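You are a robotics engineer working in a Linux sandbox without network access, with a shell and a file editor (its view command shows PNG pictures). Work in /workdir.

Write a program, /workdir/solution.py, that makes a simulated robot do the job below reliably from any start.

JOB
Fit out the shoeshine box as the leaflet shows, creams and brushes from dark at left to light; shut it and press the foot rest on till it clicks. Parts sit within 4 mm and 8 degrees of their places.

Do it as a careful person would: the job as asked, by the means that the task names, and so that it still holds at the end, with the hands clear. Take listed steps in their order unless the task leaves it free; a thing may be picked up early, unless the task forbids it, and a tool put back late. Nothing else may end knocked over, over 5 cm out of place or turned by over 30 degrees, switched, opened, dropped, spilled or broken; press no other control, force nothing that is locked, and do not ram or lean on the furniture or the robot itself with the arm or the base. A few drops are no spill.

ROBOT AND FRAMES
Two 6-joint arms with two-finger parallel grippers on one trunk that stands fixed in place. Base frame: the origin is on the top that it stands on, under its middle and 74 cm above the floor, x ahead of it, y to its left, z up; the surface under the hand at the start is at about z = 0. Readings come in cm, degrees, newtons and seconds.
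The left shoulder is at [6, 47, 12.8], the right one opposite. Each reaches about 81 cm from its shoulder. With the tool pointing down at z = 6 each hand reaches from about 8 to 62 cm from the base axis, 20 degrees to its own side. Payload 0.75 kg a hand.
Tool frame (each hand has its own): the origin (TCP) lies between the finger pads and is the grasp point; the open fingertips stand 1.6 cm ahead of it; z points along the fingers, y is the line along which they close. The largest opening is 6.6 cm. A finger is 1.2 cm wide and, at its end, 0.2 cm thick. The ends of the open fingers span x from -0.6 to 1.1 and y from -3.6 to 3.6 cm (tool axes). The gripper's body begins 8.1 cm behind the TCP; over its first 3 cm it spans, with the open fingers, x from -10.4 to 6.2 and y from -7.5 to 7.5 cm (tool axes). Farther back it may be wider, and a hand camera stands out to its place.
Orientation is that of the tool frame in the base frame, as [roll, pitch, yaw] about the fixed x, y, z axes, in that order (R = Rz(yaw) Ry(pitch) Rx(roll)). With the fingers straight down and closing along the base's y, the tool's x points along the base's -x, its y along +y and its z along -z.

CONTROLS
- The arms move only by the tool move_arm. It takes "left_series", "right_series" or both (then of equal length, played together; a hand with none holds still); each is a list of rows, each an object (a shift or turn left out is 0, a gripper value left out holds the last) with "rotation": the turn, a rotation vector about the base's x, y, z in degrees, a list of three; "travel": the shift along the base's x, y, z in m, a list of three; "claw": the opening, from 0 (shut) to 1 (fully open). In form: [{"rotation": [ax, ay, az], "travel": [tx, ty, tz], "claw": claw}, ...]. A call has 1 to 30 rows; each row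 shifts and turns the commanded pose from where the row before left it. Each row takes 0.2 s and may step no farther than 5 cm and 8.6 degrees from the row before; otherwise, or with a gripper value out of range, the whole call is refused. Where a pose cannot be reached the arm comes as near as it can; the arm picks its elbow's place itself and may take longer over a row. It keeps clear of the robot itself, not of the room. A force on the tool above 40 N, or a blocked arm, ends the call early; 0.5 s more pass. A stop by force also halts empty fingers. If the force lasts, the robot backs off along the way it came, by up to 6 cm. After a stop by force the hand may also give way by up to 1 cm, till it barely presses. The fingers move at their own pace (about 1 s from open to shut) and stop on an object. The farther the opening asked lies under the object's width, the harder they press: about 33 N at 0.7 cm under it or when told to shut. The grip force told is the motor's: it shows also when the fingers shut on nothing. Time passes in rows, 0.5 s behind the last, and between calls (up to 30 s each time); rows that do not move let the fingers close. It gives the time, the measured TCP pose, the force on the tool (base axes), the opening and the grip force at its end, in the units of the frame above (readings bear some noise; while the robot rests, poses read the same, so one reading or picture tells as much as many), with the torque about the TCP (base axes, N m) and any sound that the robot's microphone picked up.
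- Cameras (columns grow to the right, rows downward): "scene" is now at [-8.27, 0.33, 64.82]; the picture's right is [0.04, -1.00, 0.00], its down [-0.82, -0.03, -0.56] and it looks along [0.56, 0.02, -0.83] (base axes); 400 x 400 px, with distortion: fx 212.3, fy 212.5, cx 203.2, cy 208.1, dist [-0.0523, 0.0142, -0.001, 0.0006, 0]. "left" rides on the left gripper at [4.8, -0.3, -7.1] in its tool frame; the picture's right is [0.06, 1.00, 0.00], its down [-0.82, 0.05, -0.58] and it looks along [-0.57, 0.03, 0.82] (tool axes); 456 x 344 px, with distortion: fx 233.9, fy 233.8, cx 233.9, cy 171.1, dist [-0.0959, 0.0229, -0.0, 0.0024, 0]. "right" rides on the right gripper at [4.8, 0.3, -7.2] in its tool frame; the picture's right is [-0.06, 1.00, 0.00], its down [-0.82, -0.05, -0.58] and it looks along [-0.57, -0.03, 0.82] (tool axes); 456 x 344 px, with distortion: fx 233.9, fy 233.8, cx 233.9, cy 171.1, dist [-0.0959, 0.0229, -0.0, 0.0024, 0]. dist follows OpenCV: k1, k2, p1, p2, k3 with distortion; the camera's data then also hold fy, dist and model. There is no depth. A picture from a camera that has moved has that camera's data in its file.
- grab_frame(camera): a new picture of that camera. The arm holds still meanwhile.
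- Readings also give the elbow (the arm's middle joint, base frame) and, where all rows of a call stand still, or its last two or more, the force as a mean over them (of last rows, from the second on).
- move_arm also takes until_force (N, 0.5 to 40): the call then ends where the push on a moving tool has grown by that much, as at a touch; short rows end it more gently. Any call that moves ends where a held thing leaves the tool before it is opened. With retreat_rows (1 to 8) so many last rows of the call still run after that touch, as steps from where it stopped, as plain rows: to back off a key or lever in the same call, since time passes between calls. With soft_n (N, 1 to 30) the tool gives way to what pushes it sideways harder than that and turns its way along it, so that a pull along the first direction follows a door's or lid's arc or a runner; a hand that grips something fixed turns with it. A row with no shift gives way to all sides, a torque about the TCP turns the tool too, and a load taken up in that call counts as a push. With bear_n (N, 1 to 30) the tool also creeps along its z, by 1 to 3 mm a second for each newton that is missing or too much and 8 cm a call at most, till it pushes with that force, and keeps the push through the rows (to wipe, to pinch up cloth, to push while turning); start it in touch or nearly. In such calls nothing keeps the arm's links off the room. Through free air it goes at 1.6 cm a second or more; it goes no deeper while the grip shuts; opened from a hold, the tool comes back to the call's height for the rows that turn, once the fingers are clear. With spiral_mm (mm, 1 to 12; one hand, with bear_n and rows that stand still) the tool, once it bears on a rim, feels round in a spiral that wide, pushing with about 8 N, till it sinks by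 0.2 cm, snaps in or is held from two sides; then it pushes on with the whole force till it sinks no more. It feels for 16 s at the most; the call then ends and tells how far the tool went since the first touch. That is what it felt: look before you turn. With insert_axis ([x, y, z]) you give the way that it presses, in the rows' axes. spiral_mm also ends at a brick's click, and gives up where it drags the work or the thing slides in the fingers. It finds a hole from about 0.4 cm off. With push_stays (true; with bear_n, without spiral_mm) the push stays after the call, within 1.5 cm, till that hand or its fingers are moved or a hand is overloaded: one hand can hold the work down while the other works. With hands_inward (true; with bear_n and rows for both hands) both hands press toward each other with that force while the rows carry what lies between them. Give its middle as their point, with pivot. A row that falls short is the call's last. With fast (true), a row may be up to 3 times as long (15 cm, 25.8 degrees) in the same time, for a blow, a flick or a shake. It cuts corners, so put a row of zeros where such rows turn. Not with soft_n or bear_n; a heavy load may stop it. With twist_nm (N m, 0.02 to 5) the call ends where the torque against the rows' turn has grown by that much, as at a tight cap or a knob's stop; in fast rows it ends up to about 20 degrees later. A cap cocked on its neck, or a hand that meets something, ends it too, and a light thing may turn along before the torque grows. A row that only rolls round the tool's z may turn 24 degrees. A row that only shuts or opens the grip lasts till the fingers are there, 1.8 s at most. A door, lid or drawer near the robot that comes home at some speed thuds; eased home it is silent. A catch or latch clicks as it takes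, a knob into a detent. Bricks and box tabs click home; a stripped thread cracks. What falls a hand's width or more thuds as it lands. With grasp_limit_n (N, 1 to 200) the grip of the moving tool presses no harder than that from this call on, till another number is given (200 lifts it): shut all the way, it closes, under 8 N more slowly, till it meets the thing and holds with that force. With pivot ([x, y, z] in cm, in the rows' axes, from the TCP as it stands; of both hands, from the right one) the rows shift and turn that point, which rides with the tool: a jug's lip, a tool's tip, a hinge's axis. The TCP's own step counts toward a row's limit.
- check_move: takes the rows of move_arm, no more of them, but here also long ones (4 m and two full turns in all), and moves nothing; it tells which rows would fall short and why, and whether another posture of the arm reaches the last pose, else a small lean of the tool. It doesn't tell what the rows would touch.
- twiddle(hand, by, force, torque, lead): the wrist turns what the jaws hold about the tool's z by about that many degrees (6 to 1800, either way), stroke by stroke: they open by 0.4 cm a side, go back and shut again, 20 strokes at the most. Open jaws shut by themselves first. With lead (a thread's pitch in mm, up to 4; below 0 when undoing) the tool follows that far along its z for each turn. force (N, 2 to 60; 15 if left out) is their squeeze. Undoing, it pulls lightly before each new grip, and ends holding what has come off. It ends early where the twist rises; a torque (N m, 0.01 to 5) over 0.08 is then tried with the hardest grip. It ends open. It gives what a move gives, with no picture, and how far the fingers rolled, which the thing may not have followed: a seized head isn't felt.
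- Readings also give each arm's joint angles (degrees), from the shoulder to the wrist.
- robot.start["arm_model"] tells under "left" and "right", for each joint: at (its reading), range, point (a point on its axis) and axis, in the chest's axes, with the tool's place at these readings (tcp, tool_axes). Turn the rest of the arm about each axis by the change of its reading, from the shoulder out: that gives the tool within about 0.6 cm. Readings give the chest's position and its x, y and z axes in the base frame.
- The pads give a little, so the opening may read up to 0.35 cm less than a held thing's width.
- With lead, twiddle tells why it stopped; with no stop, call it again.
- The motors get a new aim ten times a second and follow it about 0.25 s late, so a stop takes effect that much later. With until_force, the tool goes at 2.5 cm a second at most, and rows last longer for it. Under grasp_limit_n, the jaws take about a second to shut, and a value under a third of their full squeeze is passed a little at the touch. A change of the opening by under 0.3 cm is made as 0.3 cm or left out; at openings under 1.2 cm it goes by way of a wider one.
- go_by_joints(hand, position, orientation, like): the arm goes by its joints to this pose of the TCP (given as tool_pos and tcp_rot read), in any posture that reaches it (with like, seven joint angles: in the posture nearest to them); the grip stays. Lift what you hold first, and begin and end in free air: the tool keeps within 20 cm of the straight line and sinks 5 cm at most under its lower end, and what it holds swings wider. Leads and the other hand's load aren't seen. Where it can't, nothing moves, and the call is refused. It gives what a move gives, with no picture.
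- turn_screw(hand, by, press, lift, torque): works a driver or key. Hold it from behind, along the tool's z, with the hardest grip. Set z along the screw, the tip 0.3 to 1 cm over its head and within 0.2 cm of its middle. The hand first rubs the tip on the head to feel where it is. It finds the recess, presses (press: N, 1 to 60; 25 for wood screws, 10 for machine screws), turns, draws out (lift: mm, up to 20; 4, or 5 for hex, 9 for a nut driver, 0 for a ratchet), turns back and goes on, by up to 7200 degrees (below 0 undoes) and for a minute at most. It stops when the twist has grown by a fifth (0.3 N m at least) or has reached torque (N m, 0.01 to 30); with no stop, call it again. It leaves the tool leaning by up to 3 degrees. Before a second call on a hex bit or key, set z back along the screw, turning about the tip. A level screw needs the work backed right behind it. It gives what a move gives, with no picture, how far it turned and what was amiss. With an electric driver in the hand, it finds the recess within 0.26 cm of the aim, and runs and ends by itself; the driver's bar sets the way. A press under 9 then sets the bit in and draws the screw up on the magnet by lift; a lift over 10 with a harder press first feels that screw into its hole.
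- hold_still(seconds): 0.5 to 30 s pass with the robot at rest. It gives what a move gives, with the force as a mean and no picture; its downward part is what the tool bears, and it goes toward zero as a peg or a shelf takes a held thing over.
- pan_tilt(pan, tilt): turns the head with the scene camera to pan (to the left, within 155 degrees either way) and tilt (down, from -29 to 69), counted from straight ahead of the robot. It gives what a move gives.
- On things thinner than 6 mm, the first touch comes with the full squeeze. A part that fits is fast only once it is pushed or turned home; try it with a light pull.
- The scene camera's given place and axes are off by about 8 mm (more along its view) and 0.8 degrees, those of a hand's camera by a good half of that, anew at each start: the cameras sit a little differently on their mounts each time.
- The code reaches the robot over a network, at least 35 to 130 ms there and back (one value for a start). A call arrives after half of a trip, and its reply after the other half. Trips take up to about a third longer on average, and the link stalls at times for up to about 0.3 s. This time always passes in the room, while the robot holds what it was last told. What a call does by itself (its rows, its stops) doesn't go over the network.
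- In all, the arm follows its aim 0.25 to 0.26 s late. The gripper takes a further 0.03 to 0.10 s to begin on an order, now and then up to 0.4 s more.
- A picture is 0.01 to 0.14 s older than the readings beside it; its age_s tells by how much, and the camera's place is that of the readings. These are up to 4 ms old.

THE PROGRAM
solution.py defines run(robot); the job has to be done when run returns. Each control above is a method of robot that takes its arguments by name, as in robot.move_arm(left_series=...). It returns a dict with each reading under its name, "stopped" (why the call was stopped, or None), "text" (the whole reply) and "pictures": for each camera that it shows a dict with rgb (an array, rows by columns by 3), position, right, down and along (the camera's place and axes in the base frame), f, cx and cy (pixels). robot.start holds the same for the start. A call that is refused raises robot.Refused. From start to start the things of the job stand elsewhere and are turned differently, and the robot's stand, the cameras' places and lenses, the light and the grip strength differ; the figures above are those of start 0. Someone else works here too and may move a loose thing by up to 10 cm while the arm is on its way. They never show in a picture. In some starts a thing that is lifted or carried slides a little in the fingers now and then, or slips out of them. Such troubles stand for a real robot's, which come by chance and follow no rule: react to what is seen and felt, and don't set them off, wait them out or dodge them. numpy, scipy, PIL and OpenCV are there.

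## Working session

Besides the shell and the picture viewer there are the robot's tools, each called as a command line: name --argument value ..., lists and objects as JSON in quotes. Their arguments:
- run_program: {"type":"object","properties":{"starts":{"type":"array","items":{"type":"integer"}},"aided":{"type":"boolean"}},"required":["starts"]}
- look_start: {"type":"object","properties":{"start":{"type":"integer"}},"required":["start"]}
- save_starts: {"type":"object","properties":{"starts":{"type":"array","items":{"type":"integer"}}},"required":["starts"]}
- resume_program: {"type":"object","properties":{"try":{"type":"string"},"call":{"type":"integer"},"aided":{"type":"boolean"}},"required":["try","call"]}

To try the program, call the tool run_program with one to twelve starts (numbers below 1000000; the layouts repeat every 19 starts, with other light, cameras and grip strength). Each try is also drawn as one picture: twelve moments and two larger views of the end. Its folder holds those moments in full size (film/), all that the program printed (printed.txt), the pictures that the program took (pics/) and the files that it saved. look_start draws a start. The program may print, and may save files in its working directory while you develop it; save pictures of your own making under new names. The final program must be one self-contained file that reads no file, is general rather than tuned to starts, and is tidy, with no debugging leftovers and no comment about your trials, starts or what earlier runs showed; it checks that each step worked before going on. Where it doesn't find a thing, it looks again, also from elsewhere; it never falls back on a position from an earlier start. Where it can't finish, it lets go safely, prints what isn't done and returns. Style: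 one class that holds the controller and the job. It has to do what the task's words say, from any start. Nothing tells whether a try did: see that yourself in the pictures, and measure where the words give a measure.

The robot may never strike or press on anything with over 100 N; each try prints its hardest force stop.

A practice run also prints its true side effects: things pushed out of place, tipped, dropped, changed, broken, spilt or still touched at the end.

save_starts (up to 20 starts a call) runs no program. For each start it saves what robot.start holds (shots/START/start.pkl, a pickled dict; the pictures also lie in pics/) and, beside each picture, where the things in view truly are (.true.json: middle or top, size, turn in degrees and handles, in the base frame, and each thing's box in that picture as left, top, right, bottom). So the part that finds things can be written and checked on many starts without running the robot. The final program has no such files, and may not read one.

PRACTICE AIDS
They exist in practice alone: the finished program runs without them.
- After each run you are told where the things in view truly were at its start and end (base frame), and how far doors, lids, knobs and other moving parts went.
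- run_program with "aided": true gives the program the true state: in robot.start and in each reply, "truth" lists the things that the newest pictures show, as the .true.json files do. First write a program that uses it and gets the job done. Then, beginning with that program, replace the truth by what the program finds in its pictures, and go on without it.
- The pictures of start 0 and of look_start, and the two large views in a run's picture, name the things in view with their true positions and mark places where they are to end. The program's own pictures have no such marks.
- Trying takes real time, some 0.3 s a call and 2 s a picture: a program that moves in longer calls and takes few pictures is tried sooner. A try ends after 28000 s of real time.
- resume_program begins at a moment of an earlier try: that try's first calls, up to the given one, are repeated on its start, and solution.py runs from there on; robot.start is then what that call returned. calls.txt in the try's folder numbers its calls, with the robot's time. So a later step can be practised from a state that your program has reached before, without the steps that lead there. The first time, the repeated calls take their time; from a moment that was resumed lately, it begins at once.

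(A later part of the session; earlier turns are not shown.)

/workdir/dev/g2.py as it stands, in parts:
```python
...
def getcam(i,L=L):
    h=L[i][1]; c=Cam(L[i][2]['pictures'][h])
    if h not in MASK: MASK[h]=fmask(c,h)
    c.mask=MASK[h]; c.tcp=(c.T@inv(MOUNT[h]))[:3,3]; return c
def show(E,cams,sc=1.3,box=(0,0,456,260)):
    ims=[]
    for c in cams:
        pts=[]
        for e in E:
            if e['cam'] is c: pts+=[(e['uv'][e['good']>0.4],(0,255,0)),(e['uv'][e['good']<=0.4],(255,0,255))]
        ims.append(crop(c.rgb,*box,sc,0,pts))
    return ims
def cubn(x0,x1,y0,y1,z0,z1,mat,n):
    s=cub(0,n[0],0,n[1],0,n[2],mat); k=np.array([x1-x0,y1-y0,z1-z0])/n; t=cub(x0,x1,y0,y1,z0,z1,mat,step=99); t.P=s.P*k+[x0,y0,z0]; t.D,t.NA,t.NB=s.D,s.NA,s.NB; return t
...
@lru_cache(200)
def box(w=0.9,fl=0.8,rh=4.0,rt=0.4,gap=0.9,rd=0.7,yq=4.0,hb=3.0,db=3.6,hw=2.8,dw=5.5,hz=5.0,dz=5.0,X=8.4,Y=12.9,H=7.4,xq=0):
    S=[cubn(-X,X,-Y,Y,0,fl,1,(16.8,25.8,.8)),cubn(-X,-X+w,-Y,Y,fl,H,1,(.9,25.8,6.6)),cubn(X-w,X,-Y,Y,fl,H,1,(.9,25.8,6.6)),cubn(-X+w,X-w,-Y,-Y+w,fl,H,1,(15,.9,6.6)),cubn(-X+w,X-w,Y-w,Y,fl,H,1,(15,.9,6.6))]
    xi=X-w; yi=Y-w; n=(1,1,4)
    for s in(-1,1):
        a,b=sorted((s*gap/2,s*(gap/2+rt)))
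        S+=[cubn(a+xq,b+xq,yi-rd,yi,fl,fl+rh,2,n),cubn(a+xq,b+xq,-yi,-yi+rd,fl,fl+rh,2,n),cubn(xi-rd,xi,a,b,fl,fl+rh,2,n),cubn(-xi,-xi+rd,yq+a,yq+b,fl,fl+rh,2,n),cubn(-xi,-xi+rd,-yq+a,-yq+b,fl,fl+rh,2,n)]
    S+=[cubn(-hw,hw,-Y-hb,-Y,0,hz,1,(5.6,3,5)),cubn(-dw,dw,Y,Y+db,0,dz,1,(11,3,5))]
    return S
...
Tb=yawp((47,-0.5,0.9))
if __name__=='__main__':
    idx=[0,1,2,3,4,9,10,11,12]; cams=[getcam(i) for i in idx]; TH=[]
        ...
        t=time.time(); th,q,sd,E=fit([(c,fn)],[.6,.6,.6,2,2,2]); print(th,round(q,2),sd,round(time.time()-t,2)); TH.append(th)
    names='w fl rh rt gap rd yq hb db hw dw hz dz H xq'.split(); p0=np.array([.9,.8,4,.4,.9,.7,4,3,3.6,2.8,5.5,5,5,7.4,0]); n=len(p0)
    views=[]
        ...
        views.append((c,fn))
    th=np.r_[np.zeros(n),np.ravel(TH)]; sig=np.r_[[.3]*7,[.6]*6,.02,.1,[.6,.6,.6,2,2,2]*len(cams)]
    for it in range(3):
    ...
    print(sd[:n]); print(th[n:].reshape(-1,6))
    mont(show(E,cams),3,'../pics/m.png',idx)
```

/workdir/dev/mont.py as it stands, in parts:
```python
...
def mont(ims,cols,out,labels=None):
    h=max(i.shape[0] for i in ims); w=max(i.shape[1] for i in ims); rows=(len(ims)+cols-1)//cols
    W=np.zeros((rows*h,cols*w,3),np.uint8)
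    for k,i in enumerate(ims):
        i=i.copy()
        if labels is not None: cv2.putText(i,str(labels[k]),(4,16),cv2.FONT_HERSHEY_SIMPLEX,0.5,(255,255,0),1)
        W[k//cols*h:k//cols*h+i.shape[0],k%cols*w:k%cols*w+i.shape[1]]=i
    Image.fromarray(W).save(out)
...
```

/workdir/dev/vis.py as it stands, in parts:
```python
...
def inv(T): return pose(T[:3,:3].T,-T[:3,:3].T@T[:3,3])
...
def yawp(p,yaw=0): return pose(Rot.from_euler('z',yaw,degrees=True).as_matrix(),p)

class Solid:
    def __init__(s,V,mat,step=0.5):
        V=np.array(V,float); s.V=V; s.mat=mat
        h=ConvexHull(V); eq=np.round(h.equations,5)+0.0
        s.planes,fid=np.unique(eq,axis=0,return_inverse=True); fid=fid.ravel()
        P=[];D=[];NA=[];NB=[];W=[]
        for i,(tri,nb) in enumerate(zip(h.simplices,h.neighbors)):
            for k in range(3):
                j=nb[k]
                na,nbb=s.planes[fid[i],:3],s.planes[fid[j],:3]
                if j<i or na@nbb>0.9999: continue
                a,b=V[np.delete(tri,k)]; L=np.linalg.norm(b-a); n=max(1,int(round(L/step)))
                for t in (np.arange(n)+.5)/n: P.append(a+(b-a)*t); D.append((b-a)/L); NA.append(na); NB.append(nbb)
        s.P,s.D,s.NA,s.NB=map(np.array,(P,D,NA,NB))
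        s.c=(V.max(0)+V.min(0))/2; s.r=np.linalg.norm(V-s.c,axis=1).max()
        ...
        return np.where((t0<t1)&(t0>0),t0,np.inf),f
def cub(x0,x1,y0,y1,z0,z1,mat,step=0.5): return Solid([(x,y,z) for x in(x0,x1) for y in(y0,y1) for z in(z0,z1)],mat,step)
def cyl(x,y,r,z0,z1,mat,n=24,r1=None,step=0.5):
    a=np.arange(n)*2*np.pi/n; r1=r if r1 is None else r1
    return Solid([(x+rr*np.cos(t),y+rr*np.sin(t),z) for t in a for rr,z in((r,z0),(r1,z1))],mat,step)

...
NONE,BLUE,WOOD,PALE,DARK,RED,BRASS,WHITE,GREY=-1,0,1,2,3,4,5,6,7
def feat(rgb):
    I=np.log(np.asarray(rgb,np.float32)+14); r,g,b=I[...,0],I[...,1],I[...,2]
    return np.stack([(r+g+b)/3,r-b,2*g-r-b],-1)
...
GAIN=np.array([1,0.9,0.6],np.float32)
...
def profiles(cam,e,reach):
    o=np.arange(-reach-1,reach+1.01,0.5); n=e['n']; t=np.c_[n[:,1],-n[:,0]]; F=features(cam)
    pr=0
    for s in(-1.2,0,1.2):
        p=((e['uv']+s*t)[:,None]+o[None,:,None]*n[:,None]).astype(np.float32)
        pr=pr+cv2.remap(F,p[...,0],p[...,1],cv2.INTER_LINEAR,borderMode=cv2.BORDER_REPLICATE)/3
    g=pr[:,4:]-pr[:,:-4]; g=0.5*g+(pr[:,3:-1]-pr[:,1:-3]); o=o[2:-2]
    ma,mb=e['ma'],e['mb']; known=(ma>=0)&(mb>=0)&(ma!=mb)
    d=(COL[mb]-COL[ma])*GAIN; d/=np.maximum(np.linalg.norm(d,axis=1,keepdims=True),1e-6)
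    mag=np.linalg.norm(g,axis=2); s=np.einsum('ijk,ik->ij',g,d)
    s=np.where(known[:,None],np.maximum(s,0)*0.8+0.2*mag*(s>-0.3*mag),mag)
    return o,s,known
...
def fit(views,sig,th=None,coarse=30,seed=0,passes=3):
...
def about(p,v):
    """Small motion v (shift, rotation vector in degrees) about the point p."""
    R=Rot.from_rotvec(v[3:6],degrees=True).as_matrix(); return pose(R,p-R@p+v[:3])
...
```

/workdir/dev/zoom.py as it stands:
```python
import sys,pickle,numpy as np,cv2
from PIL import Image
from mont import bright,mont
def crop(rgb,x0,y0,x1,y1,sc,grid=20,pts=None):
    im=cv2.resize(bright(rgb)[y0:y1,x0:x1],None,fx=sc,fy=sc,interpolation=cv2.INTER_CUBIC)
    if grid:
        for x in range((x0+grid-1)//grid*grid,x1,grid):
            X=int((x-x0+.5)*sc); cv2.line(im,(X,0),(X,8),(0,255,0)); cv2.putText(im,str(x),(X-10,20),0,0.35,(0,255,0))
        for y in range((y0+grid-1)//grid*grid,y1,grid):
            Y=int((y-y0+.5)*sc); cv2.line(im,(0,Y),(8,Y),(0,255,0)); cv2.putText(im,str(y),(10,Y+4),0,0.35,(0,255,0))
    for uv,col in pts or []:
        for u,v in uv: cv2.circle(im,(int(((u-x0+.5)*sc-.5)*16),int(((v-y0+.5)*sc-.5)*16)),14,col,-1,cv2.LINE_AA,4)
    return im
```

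View /workdir/pics/m.png

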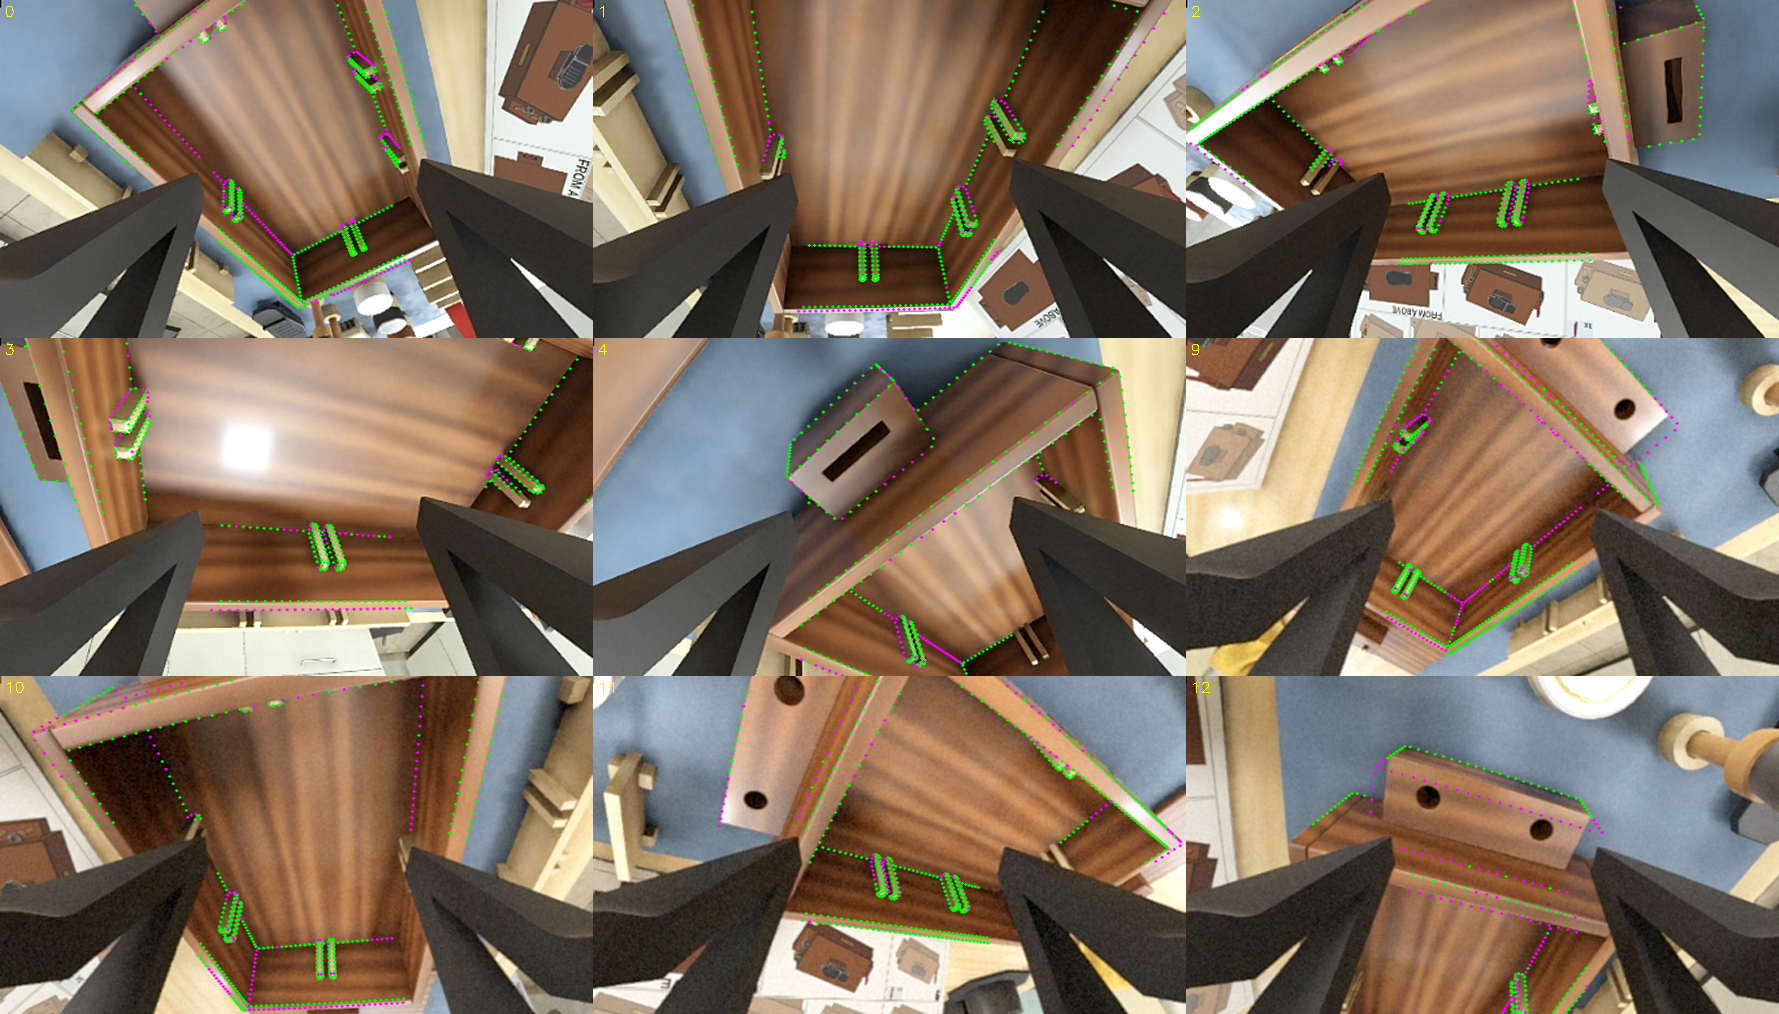

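```bash
cd /workdir/dev; python3 - <<'E'
s=open('vis.py').read()
a=s.index('def feat(rgb)'); b=s.index("    g=pr[:,4:]")
s=s[:a]+'''OPP=np.array([(1/3,1/3,1/3),(0.9,0,-0.9),(-0.6,1.2,-0.6)],np.float32).T
COL=np.log(np.array([(90,112,140),(115,65,42),(185,160,112),(38,38,40),(170,35,35),(200,160,60),(220,220,215),(70,70,74)])+14.)@OPP
def features(cam):
    if not hasattr(cam,'F'):
        I=cam.rgb.astype(np.float32)+14; g=I.mean(2); cam.F=cv2.GaussianBlur(g,(0,0),0.5)[...,None]+cv2.GaussianBlur(I-g[...,None],(0,0),0.9)
    return cam.F
def profiles(cam,e,reach):
    o=np.arange(-reach-1,reach+1.01,0.5); n=e['n']; t=np.c_[n[:,1],-n[:,0]]; F=features(cam)
    pr=0
    for s in(-1.2,0,1.2):
        p=((e['uv']+s*t)[:,None]+o[None,:,None]*n[:,None]).astype(np.float32)
        pr=pr+cv2.remap(F,p[...,0],p[...,1],cv2.INTER_LINEAR,borderMode=cv2.BORDER_REPLICATE)/3
    pr=(np.log(np.maximum(pr,5)) if reach>5 else pr/pr.mean(1,keepdims=True))@OPP
'''+s[b:]
s=s.replace("d=(COL[mb]-COL[ma])*GAIN;","d=COL[mb]-COL[ma];")
open('vis.py','w').write(s)
s=open('g2.py').read()
s=s.replace("H=7.4,xq=0):","H=7.4,xq=0,sx=1.65,sy=0.3,so=1.5,hx=3.2,hy=2.0,hr=0.55):").replace("dw=5.5,hz=5.0,dz=5.0","dw=5.2,hz=4.0,dz=4.0").replace("rt=0.4,gap=0.9","rt=0.5,gap=0.7")
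s=s.replace("    return S\n","    S+=[cubn(-sx,sx,-Y-so-sy,-Y-so+sy,hz-.1,hz+.01,DARK,(5,2,.1))]+[cyl(s*hx,Y+hy,hr,dz-.1,dz+.01,DARK) for s in(-1,1)]\n    return S\n")
s=s.replace("H xq'.split(); p0=np.array([.9,.8,4,.4,.9,.7,4,3,3.6,2.8,5.5,5,5,7.4,0])","H xq sx sy so hx hy hr'.split(); p0=np.array([.9,.8,4,.5,.7,.7,4,3,3.6,2.8,5.2,4,4,7.4,0,1.65,.3,1.5,3.1,2,.55])").replace(",.02,.1,[",",.02,.1,[.3]*6,[")
s=s.replace("mont(show(E,cams),3,'../pics/m.png',idx)","""im=[show(E,[cams[k]],4,b)[0] for k,b in [(3,(60,20,190,130)),(4,(140,20,270,130)),(8,(140,50,270,160)),(8,(210,70,340,180)),(2,(170,130,300,240)),(7,(90,0,220,140))]]
    mont(im,3,'../pics/m.png')""")
open('g2.py','w').write(s)
E
python3 g2.py | tail -12
```

```text
0.6178635961515467 {'w': 0.86, 'fl': 0.78, 'rh': 3.96, 'rt': 0.52, 'gap': 0.68, 'rd': 0.73, 'yq': 4.01, 'hb': 3.03, 'db': 3.69, 'hw': 2.78, 'dw': 5.37, 'hz': 4.02, 'dz': 3.99, 'H': 7.41, 'xq': -0.02, 'sx': 1.6, 'sy': 0.31, 'so': 1.95, 'hx': 3.1, 'hy': 2.0, 'hr': 0.55}
0.6367119800842665 {'w': 0.87, 'fl': 0.78, 'rh': 3.95, 'rt': 0.52, 'gap': 0.67, 'rd': 0.73, 'yq': 4.0, 'hb': 3.02, 'db': 3.63, 'hw': 2.77, 'dw': 5.47, 'hz': 4.01, 'dz': 3.2, 'H': 7.39, 'xq': -0.01, 'sx': 1.6, 'sy': 0.31, 'so': 1.94, 'hx': 3.1, 'hy': 2.0, 'hr': 0.55}
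[0.01 0.03 0.02 0.01 0.02 0.01 0.01 0.02 0.02 0.02 0.03 0.04 0.04 0.02 0.01 0.02 0.01 0.02 0.   0.   0.  ]
[[ 0.15  0.25 -0.4   0.94  0.72 -1.67]
 [ 0.05  0.43 -0.31  0.84  0.89 -1.51]
 [-0.18  0.34 -0.2   1.02  1.35 -1.62]
 [ 0.33  0.04 -0.43  0.87  0.83 -2.05]
 [ 0.16  0.23 -0.34  0.93  0.53 -2.22]
 [ 0.01 -0.19 -0.12  1.97 -2.02 -0.58]
 [ 0.01 -0.1  -0.17  1.88 -2.32 -0.75]
 [-0.04 -0.1  -0.4   1.87 -2.14 -0.33]
 [ 0.06 -0.03  0.13  2.16 -1.94 -1.51]]
```

View /workdir/pics/m.png

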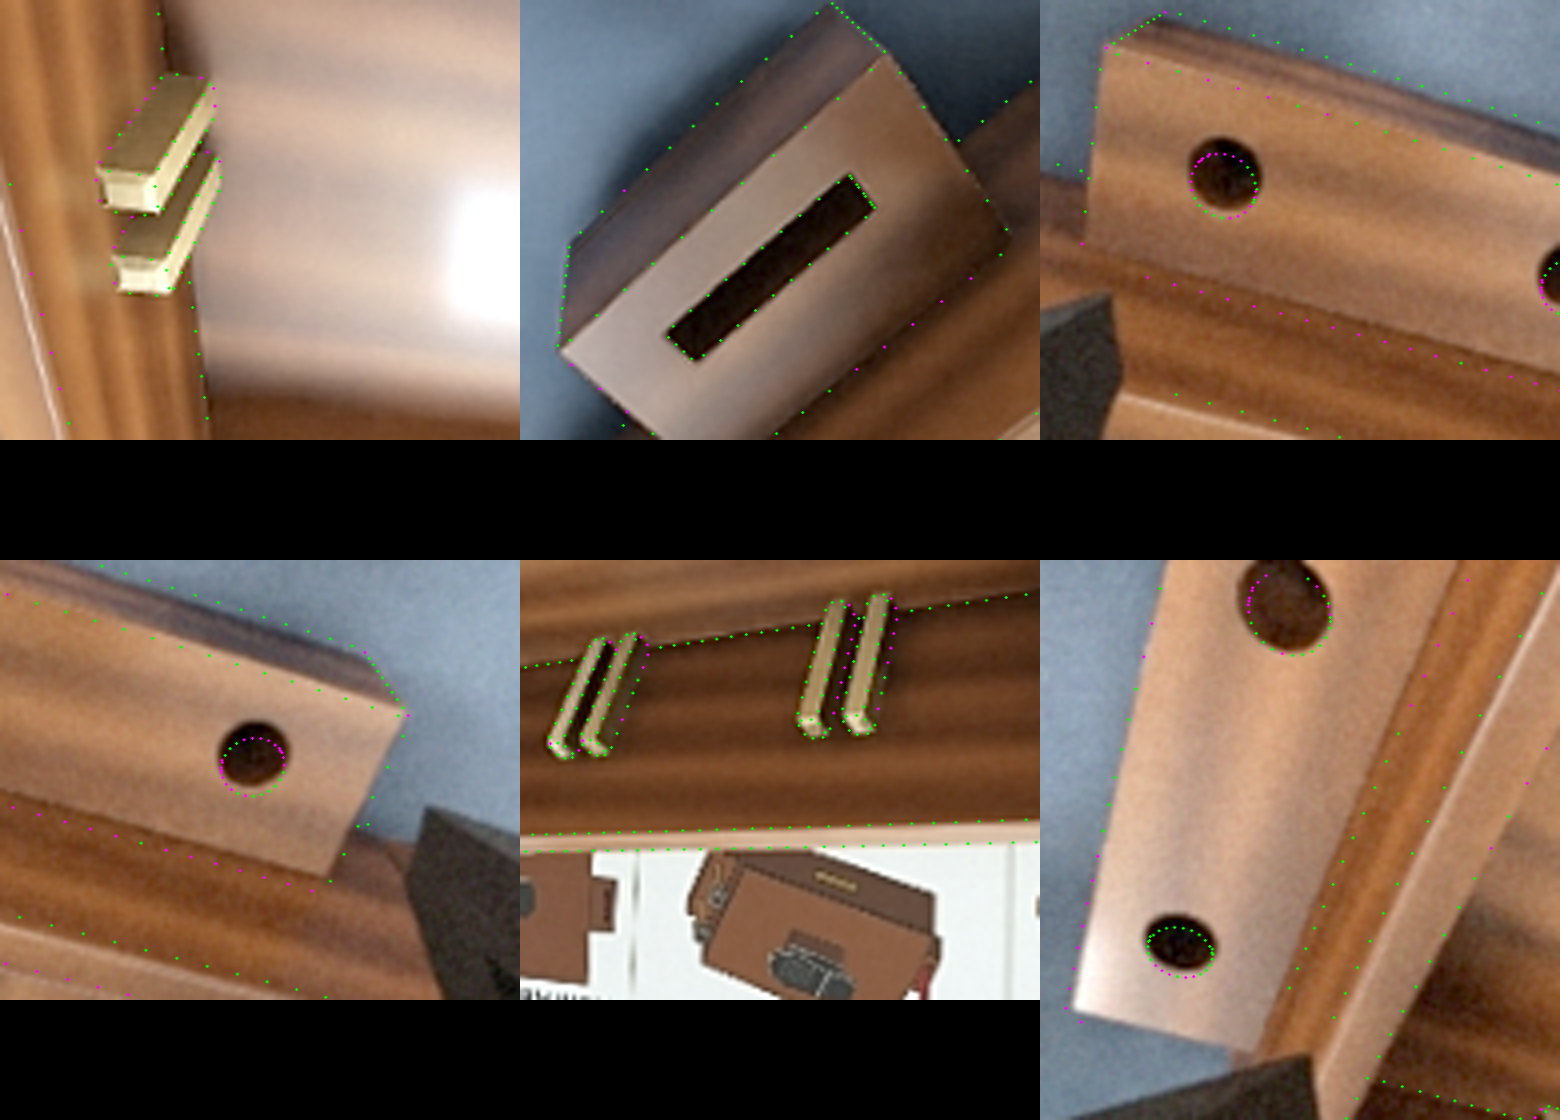

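```bash
cd /workdir/dev; cat > z1.py <<'E'
from g2 import *
B=[(5,(100,80,250,200)),(13,(180,20,330,140)),(14,(110,50,310,210)),(16,(140,60,320,204)),(21,(140,90,300,218)),(17,(160,40,370,208)),(19,(170,30,350,174)),(20,(150,30,330,174)),(15,(130,0,360,184))]
ims=[]
for i,b in B:
    c=getcam(i); ims.append(crop(c.rgb,*b,580/(b[2]-b[0]),0))
mont(ims,3,'../pics/m.png',[i for i,b in B])
E
python3 z1.py
```

```text
(no output)
```

View /workdir/pics/m.png

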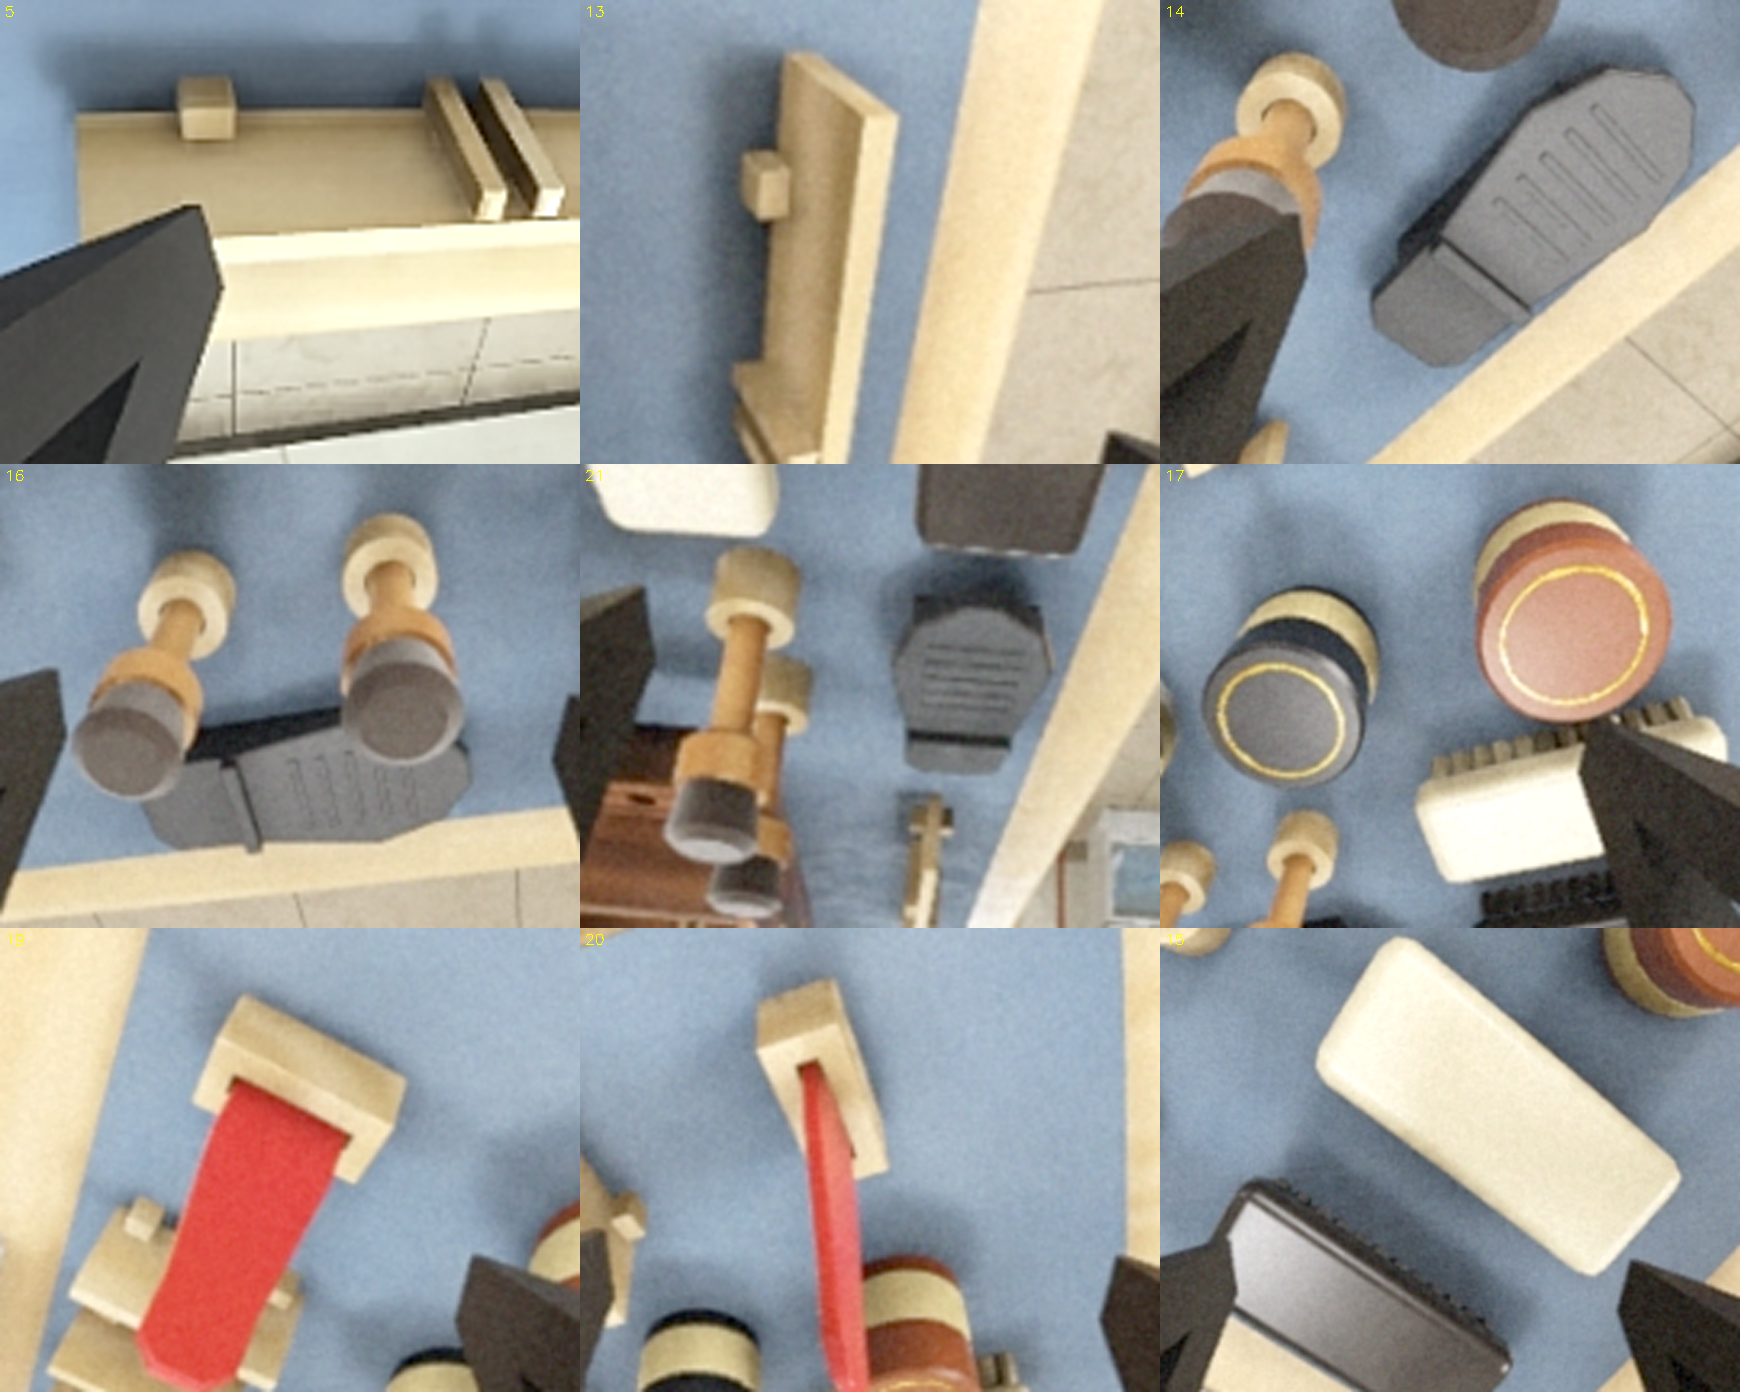

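```bash
cd /workdir/dev; python3 - <<'E'
s=open('vis.py').read()
s=s.replace("P=[];D=[];NA=[];NB=[];W=[]","P=[];D=[];NA=[];NB=[];s.top=[]").replace("NB.append(nbb)","NB.append(nbb); s.top.append((*np.delete(tri,k),t))")
open('vis.py','w').write(s)
E
cat > g3.py <<'E'
from g2 import *
import copy,sys
TOP={};CACHE={}
def So(name,V,mat,step=0.5):
    V=np.array(V,float); key=(name,V.tobytes(),mat)
    if key in CACHE: return CACHE[key]
    if name not in TOP: TOP[name]=Solid(V,mat,step)
    b=TOP[name]; s=copy.copy(b); t=np.array(b.top); s.P=V[t[:,0].astype(int)]*(1-t[:,2:])+V[t[:,1].astype(int)]*t[:,2:]
    s.planes=np.unique(np.round(ConvexHull(V).equations,5),axis=0); s.c=(V.max(0)+V.min(0))/2; s.r=np.linalg.norm(V-s.c,axis=1).max(); s.mat=mat
    if len(CACHE)>5000: CACHE.clear()
    CACHE[key]=s; return s
def B(n,x0,x1,y0,y1,z0,z1,m,step=.4): return So(n,[(x,y,z) for x in(x0,x1) for y in(y0,y1) for z in(z0,z1)],m,step)
def C(n,x,y,rz,m,k=24): return So(n,[(x+r*np.cos(t),y+r*np.sin(t),z) for t in np.arange(k)*2*np.pi/k for r,z in rz],m)
P0=dict(hx=3.0,hy=2.0,hr=.6,dz=3.0,dw=5.4,db=3.6,
 lrh=3.9,lb=8.5,bw=.4,bh=1.0,bd=.8,sb=2.2,
 jr=2.25,jl=3.8,jl0=.8,jl1=2.8,jg=1.7,
 bt=1.5,
 dr=.5,dc0=5.8,dc1=7.2,dcr=1.25,dhr=1.15,sr=1.25,sh=1.8,
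 hs=2.3,hsy=1.0,hsz=1.8,h0=1.3,h1=1.5,h2=1.1,h3=.5,hz1=3,hz2=9.8,
 ft=2.2,fp=1.6,f0=1.3,f1=1.9,fy1=-4.9,f2=2.0,fy2=-1,f3=2.6,fy3=2.2,f4=2.0,fy4=4.5,f5=.9,fb=-2.5,fbt=.25,fbw=2.0,fu0=-3.5,fu1=3.5,fuw=1.8,
 lz0=.5,lz1=1.4,lz2=4.4,kx=3.75,ky=1.8,px=2.0,pr=.4,
 bx0=33,bx1=66,by0=-42,by1=46)
def models(p):
    g=type('P',(),p); M={}
    M['box']=[s for s in box(w=.9,dz=g.dz,dw=g.dw,db=g.db,so=1.95,sx=1.6)[:-2]]+[C(f'hole{s}',s*g.hx,12.9+g.hy,[(g.hr,g.dz-.1),(g.hr,g.dz+.01)],DARK) for s in(-1,1)]
    S=[B('ld',-.3,.3,-11.9,11.9,0,4,PALE)]
    for s in(-1,1):
        for k,(x0,x1,y) in enumerate([(.3,1,0),(-1,-.3,4),(-1,-.3,-4)]): S.append(B(f'lr{s}{k}',x0,x1,y+s*.6-.25,y+s*.6+.25,0,g.lrh,PALE))
        for t in(-1,1): S.append(B(f'lb{s}{t}',t*(.35+g.bd/2)-g.bd/2,t*(.35+g.bd/2)+g.bd/2,s*g.lb-g.bw,s*g.lb+g.bw,0,g.bh,PALE))
    M['long']=S
    M['short']=[B('sd',-3.5,3.5,-.3,.3,0,4,PALE)]+[B(f'sb{s}{t}',s*g.sb-g.bw,s*g.sb+g.bw,t*(.35+g.bd/2)-g.bd/2,t*(.35+g.bd/2)+g.bd/2,0,g.bh,PALE) for s in(-1,1) for t in(-1,1)]
    for n,m in(('black',DARK),('brown',WOOD),('white',WHITE)):
        M[n]=[C('j0',0,0,[(g.jr,0),(g.jr,g.jl0)],m),C('j1',0,0,[(g.jr,g.jl0),(g.jr,g.jl1)],PALE),C('j2',0,0,[(g.jr,g.jl1),(g.jr,g.jl)],m),C('j3',0,0,[(2.35,g.jl),(2.35,5.2)],m)]
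    for n,m in(('bb',DARK),('cb',WHITE)):
        M[n]=[So('b0',[(a*x,b*y,z) for a in(-1,1) for b in(-1,1) for x,y,z in[(2,4.8,3.4-g.bt),(1.8,5,3.4-g.bt),(2,4.8,3.2),(1.8,5,3.2),(1.8,4.8,3.4)]],m),B('b1',-1.7,1.7,-4.6,4.6,0,3.4-g.bt,DARK if n=='bb' else PALE)]
    M['daub']=[C('d0',0,0,[(g.dr,0),(g.dr,g.dc0)],BRASS),C('d1',0,0,[(g.dcr,g.dc0),(g.dcr,g.dc1)],BRASS),C('d2',0,0,[(g.dhr,g.dc1),(g.dhr,8.85),(g.dhr-.25,9.1)],GREY),C('d3',0,0,[(g.sr,0),(g.sr,g.sh)],PALE)]
    M['horn']=[So('h0',[(s*x,y,z) for s in(-1,1) for y in(-.2,.2) for x,z in[(g.h0,0),(g.h1,g.hz1),(g.h2,g.hz2),(g.h3,10.5)]],RED),B('h1',-g.hs,g.hs,-g.hsy,g.hsy,0,g.hsz,PALE)]
    M['foot']=[So('f0',[(s*x,y,z) for s in(-1,1) for z in(g.fp,g.ft) for x,y in[(g.f0,-5.65),(g.f1,g.fy1),(g.f3,g.fy3),(g.f4,g.fy4),(g.f5,5.65)]],GREY),B('f1',-g.fbw,g.fbw,g.fb-g.fbt,g.fb+g.fbt,g.ft,2.7,GREY),B('f2',-g.fuw,g.fuw,g.fu0,g.fu1,0,g.fp,DARK)]
    M['lid']=[B('l0',-12.9,12.9,-8.4,8.4,g.lz0,g.lz1,WOOD),B('l1',-g.kx,g.kx,-g.ky,g.ky,g.lz1,g.lz2,WOOD)]+[C(f'p{s}',s*g.px,0,[(g.pr,g.lz2),(g.pr,5.4),(g.pr-.1,5.5)],BRASS,12) for s in(-1,1)]
    M['board']=[B('bo',g.bx0,g.bx1,g.by0,g.by1,-.9,0,BLUE,2)]
    return M
PL=[('box',47,-.5),('long',63,-1),('short',39,21),('short',39,26),('short',39,31),('black',49,30.5),('brown',49,38.5),('white',49,22.5),('bb',63.2,37.5),('cb',56,37.5),('daub',56.5,21),('daub',56.5,27),('horn',39,39),('foot',63.3,23.1),('lid',46.3,-27.5),('board',0,0)]
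names=list(P0); p0=np.array([P0[k] for k in names],float); n=len(p0)
@lru_cache(300)
def mod(t): return models(dict(zip(names,t)))
def scene(p,W,i,act):
    M=mod(tuple(p)); return [(M[k],W@yawp((x,y,.9)),1 if (k in act) else 0) for k,x,y in PL if not(k=='lid' and i<6)]
if __name__=='__main__':
    idx=[5,6,7,8,9,11,12,13,14,15,16,17,18,19,20,21]; cams=[getcam(i) for i in idx]; TH=[]
    act=set(k for k,_,_ in PL)-{'board'}
    for i,c in zip(idx,cams):
        t0=np.array([.1,.2,-.3,.9,.9,-1.7] if i<9 else [0,0,-.1,2,-2,-.7])
        th,q,sd,E=fit([(c,lambda th:scene(p0,inv(about(c.tcp,th+t0)@c.T),i,act))],[.4,.4,.4,1,1,1],coarse=20); print(i,th+t0,round(q,2)); TH.append(th+t0)
    p=p0.copy(); sig=np.full(n,.3); sig[-4:]=1
    act.add('board')
    for it in range(5):
        views=[(c,lambda th,c=c,i=i,t=t:scene(p0+th,inv(about(c.tcp,t)@c.T),i,act)) for i,c,t in zip(idx,cams,TH)]
        th,q,sd,E=fit(views,sig,p-p0,coarse=0,passes=2); p=p0+th
        for k,(i,c) in enumerate(zip(idx,cams)):
            TH[k]=fit([(c,lambda th:scene(p,inv(about(c.tcp,th)@c.T),i,act))],[.6,.6,.6,2,2,2],TH[k],coarse=0,passes=2)[0]
    print(q,' '.join(f'{a}={b:.2f}' for a,b in zip(names,p))); print(np.c_[idx,TH])
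    pickle.dump((dict(zip(names,p)),dict(zip(idx,TH))),open('g3.pkl','wb'))
    Bx=[(7,(100,30,330,214)),(13,(180,20,330,140)),(14,(110,50,310,210)),(16,(140,60,320,204)),(21,(140,90,300,218)),(17,(160,40,370,208)),(19,(170,30,350,174)),(18,(130,20,330,180)),(15,(130,0,360,184))]
    mont([show(E,[cams[idx.index(i)]],580/(b[2]-b[0]),b)[0] for i,b in Bx],3,'../pics/m.png')
E
time python3 g3.py | tail -18
```

```text
21 [-0.24 -0.04 -0.37  2.62 -1.41 -0.68] 0.49
0.5872950270553562 hx=3.20 hy=2.00 hr=0.64 dz=2.96 dw=5.49 db=3.57 lrh=3.89 lb=8.59 bw=0.48 bh=1.09 bd=0.67 sb=2.50 jr=2.28 jl=3.66 jl0=0.90 jl1=2.98 jg=1.70 bt=1.24 dr=0.59 dc0=6.22 dc1=7.55 dcr=1.25 dhr=1.18 sr=1.30 sh=1.99 hs=2.29 hsy=0.99 hsz=2.11 h0=1.70 h1=1.50 h2=0.89 h3=0.39 hz1=2.92 hz2=9.90 ft=2.06 fp=2.07 f0=1.26 f1=1.68 fy1=-5.13 f2=2.00 fy2=-1.00 f3=2.52 fy3=2.48 f4=2.04 fy4=4.41 f5=0.60 fb=-1.74 fbt=-0.00 fbw=1.88 fu0=-3.55 fu1=3.36 fuw=1.99 lz0=0.38 lz1=1.29 lz2=4.44 kx=3.53 ky=1.83 px=2.15 pr=0.37 bx0=34.01 bx1=66.98 by0=-39.11 by1=45.94
[[ 5.    0.46  0.09 -0.35  1.19  1.33 -1.9 ]
 [ 6.    0.35  0.1  -0.39  0.45  0.49 -2.13]
 [ 7.    0.25  0.26 -0.17  0.61  0.62 -1.96]
 [ 8.    0.46 -0.11 -0.38  0.86  0.93 -1.98]
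 [ 9.    0.03 -0.21 -0.14  2.01 -1.99 -0.57]
 [11.    0.11 -0.12 -0.4   1.82 -1.95 -0.7 ]
 [12.    0.04 -0.09  0.01  2.06 -2.05 -1.49]
 [13.   -0.08 -0.21  0.06  2.19 -2.13 -1.04]
 [14.   -0.03 -0.26  0.14  2.45 -1.71 -1.22]
 [15.    0.01 -0.24  0.11  3.02 -1.2  -1.14]
 [16.   -0.   -0.28  0.06  2.98 -1.42 -1.25]
 [17.   -0.14 -0.03 -0.05  2.87 -1.34 -1.98]
 [18.    0.05 -0.06 -0.02  2.24 -2.12 -2.23]
 [19.   -0.46  0.23 -0.41  2.57 -0.59 -1.89]
 [20.   -0.18 -0.09 -0.04  3.05 -1.62 -2.17]
 [21.   -0.18 -0.06 -0.32  2.89 -1.   -0.67]]
real	0m19.949s
user	0m23.414s
sys	0m0.140s
```

View /workdir/pics/m.png

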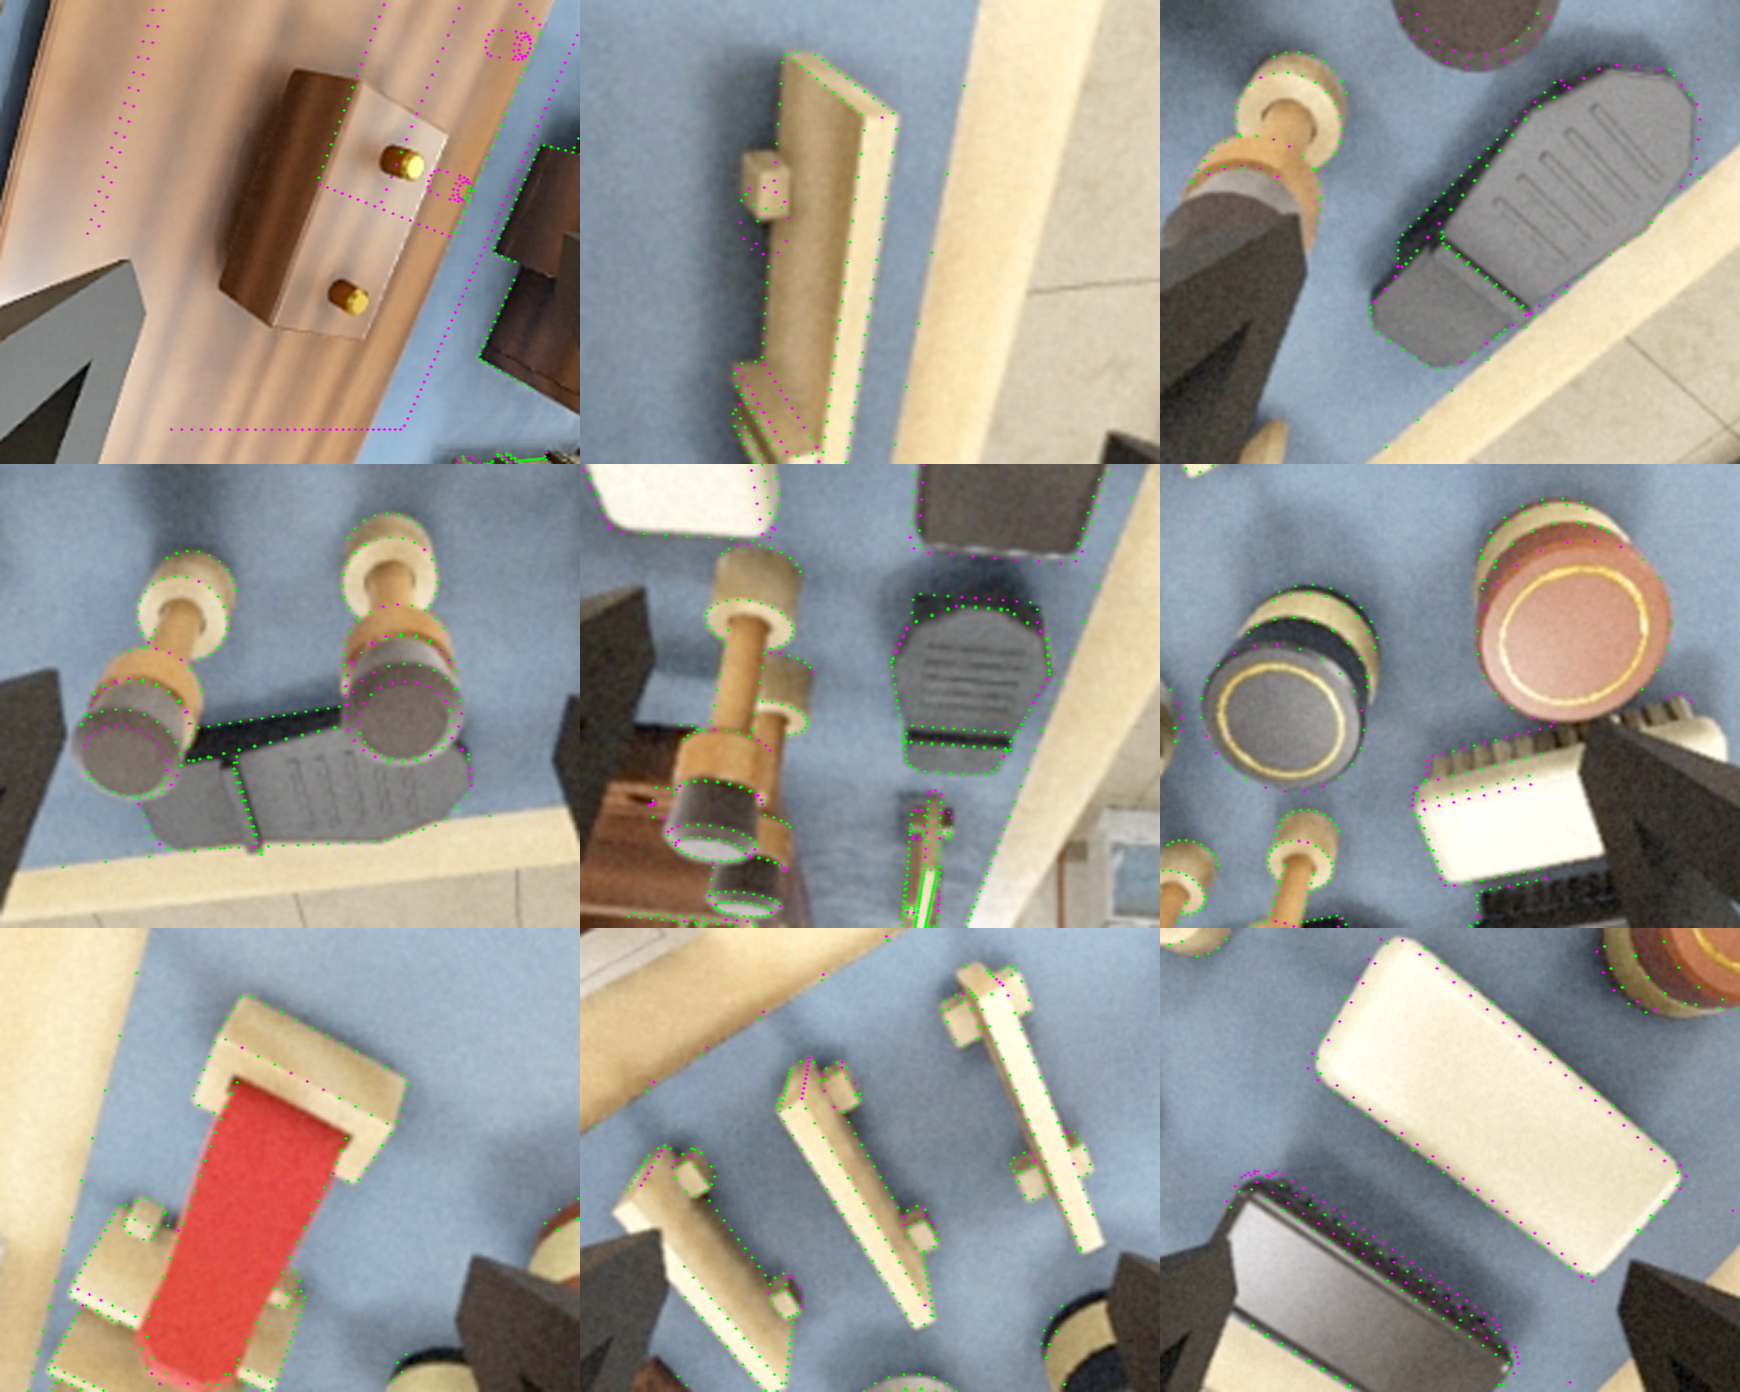

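```bash
cd /workdir/dev; python3 - <<'E'
s=open('g3.py').read()
s=s.replace("('lid',46.3,-27.5)","('lid',50.5,-29.8)").replace("k=='lid' and i<6","k=='lid' and i>8").replace("lb=8.5","lb=9.3").replace("by0=-42","by0=-38").replace("bx0=33,bx1=66","bx0=34,bx1=67").replace("fb=-2.5,fbt=.25","fb=-2.0,fbt=.25").replace("ft=2.2,fp=1.6","ft=2.1,fp=1.6").replace("h0=1.3","h0=1.5").replace("sb=2.2","sb=2.5").replace("dc0=5.8,dc1=7.2","dc0=6.2,dc1=7.5").replace("px=2.0","px=2.2")
s=s.replace("p=p0.copy(); sig=np.full(n,.3); sig[-4:]=1","p=p0.copy(); sig=np.full(n,.3); sig[-4:]=1\n    for k in('fbt','fp','h0'): sig[names.index(k)]=.01")
a=s.index("    Bx=[(7"); s=s[:a]+"""    Bx=[(7,(100,30,330,214)),(6,(130,50,330,210)),(8,(150,0,350,160)),(14,(160,60,310,180)),(15,(0,0,150,120)),(20,(150,30,330,174))]
    mont([show(E,[cams[idx.index(i)]],500/(b[2]-b[0]),b)[0] for i,b in Bx],3,'../pics/m.png')
"""
open('g3.py','w').write(s)
E
time python3 g3.py | grep hx=
```

```text
0.6038227830185635 hx=3.20 hy=2.00 hr=0.64 dz=2.97 dw=5.50 db=3.57 lrh=3.88 lb=9.52 bw=0.48 bh=1.09 bd=0.67 sb=2.50 jr=2.27 jl=3.67 jl0=0.90 jl1=2.99 jg=1.70 bt=1.22 dr=0.59 dc0=6.23 dc1=7.55 dcr=1.25 dhr=1.18 sr=1.30 sh=1.99 hs=2.29 hsy=0.98 hsz=2.12 h0=1.50 h1=1.50 h2=0.89 h3=0.38 hz1=2.92 hz2=9.91 ft=2.09 fp=1.59 f0=1.21 f1=1.76 fy1=-5.09 f2=2.00 fy2=-1.00 f3=2.52 fy3=2.41 f4=1.94 fy4=4.56 f5=0.63 fb=-2.00 fbt=0.25 fbw=1.91 fu0=-3.60 fu1=3.34 fuw=1.97 lz0=0.62 lz1=1.20 lz2=4.44 kx=3.42 ky=1.97 px=2.01 pr=0.37 bx0=34.00 bx1=66.98 by0=-38.53 by1=45.90
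real	0m18.845s
user	0m22.153s
sys	0m0.192s
```

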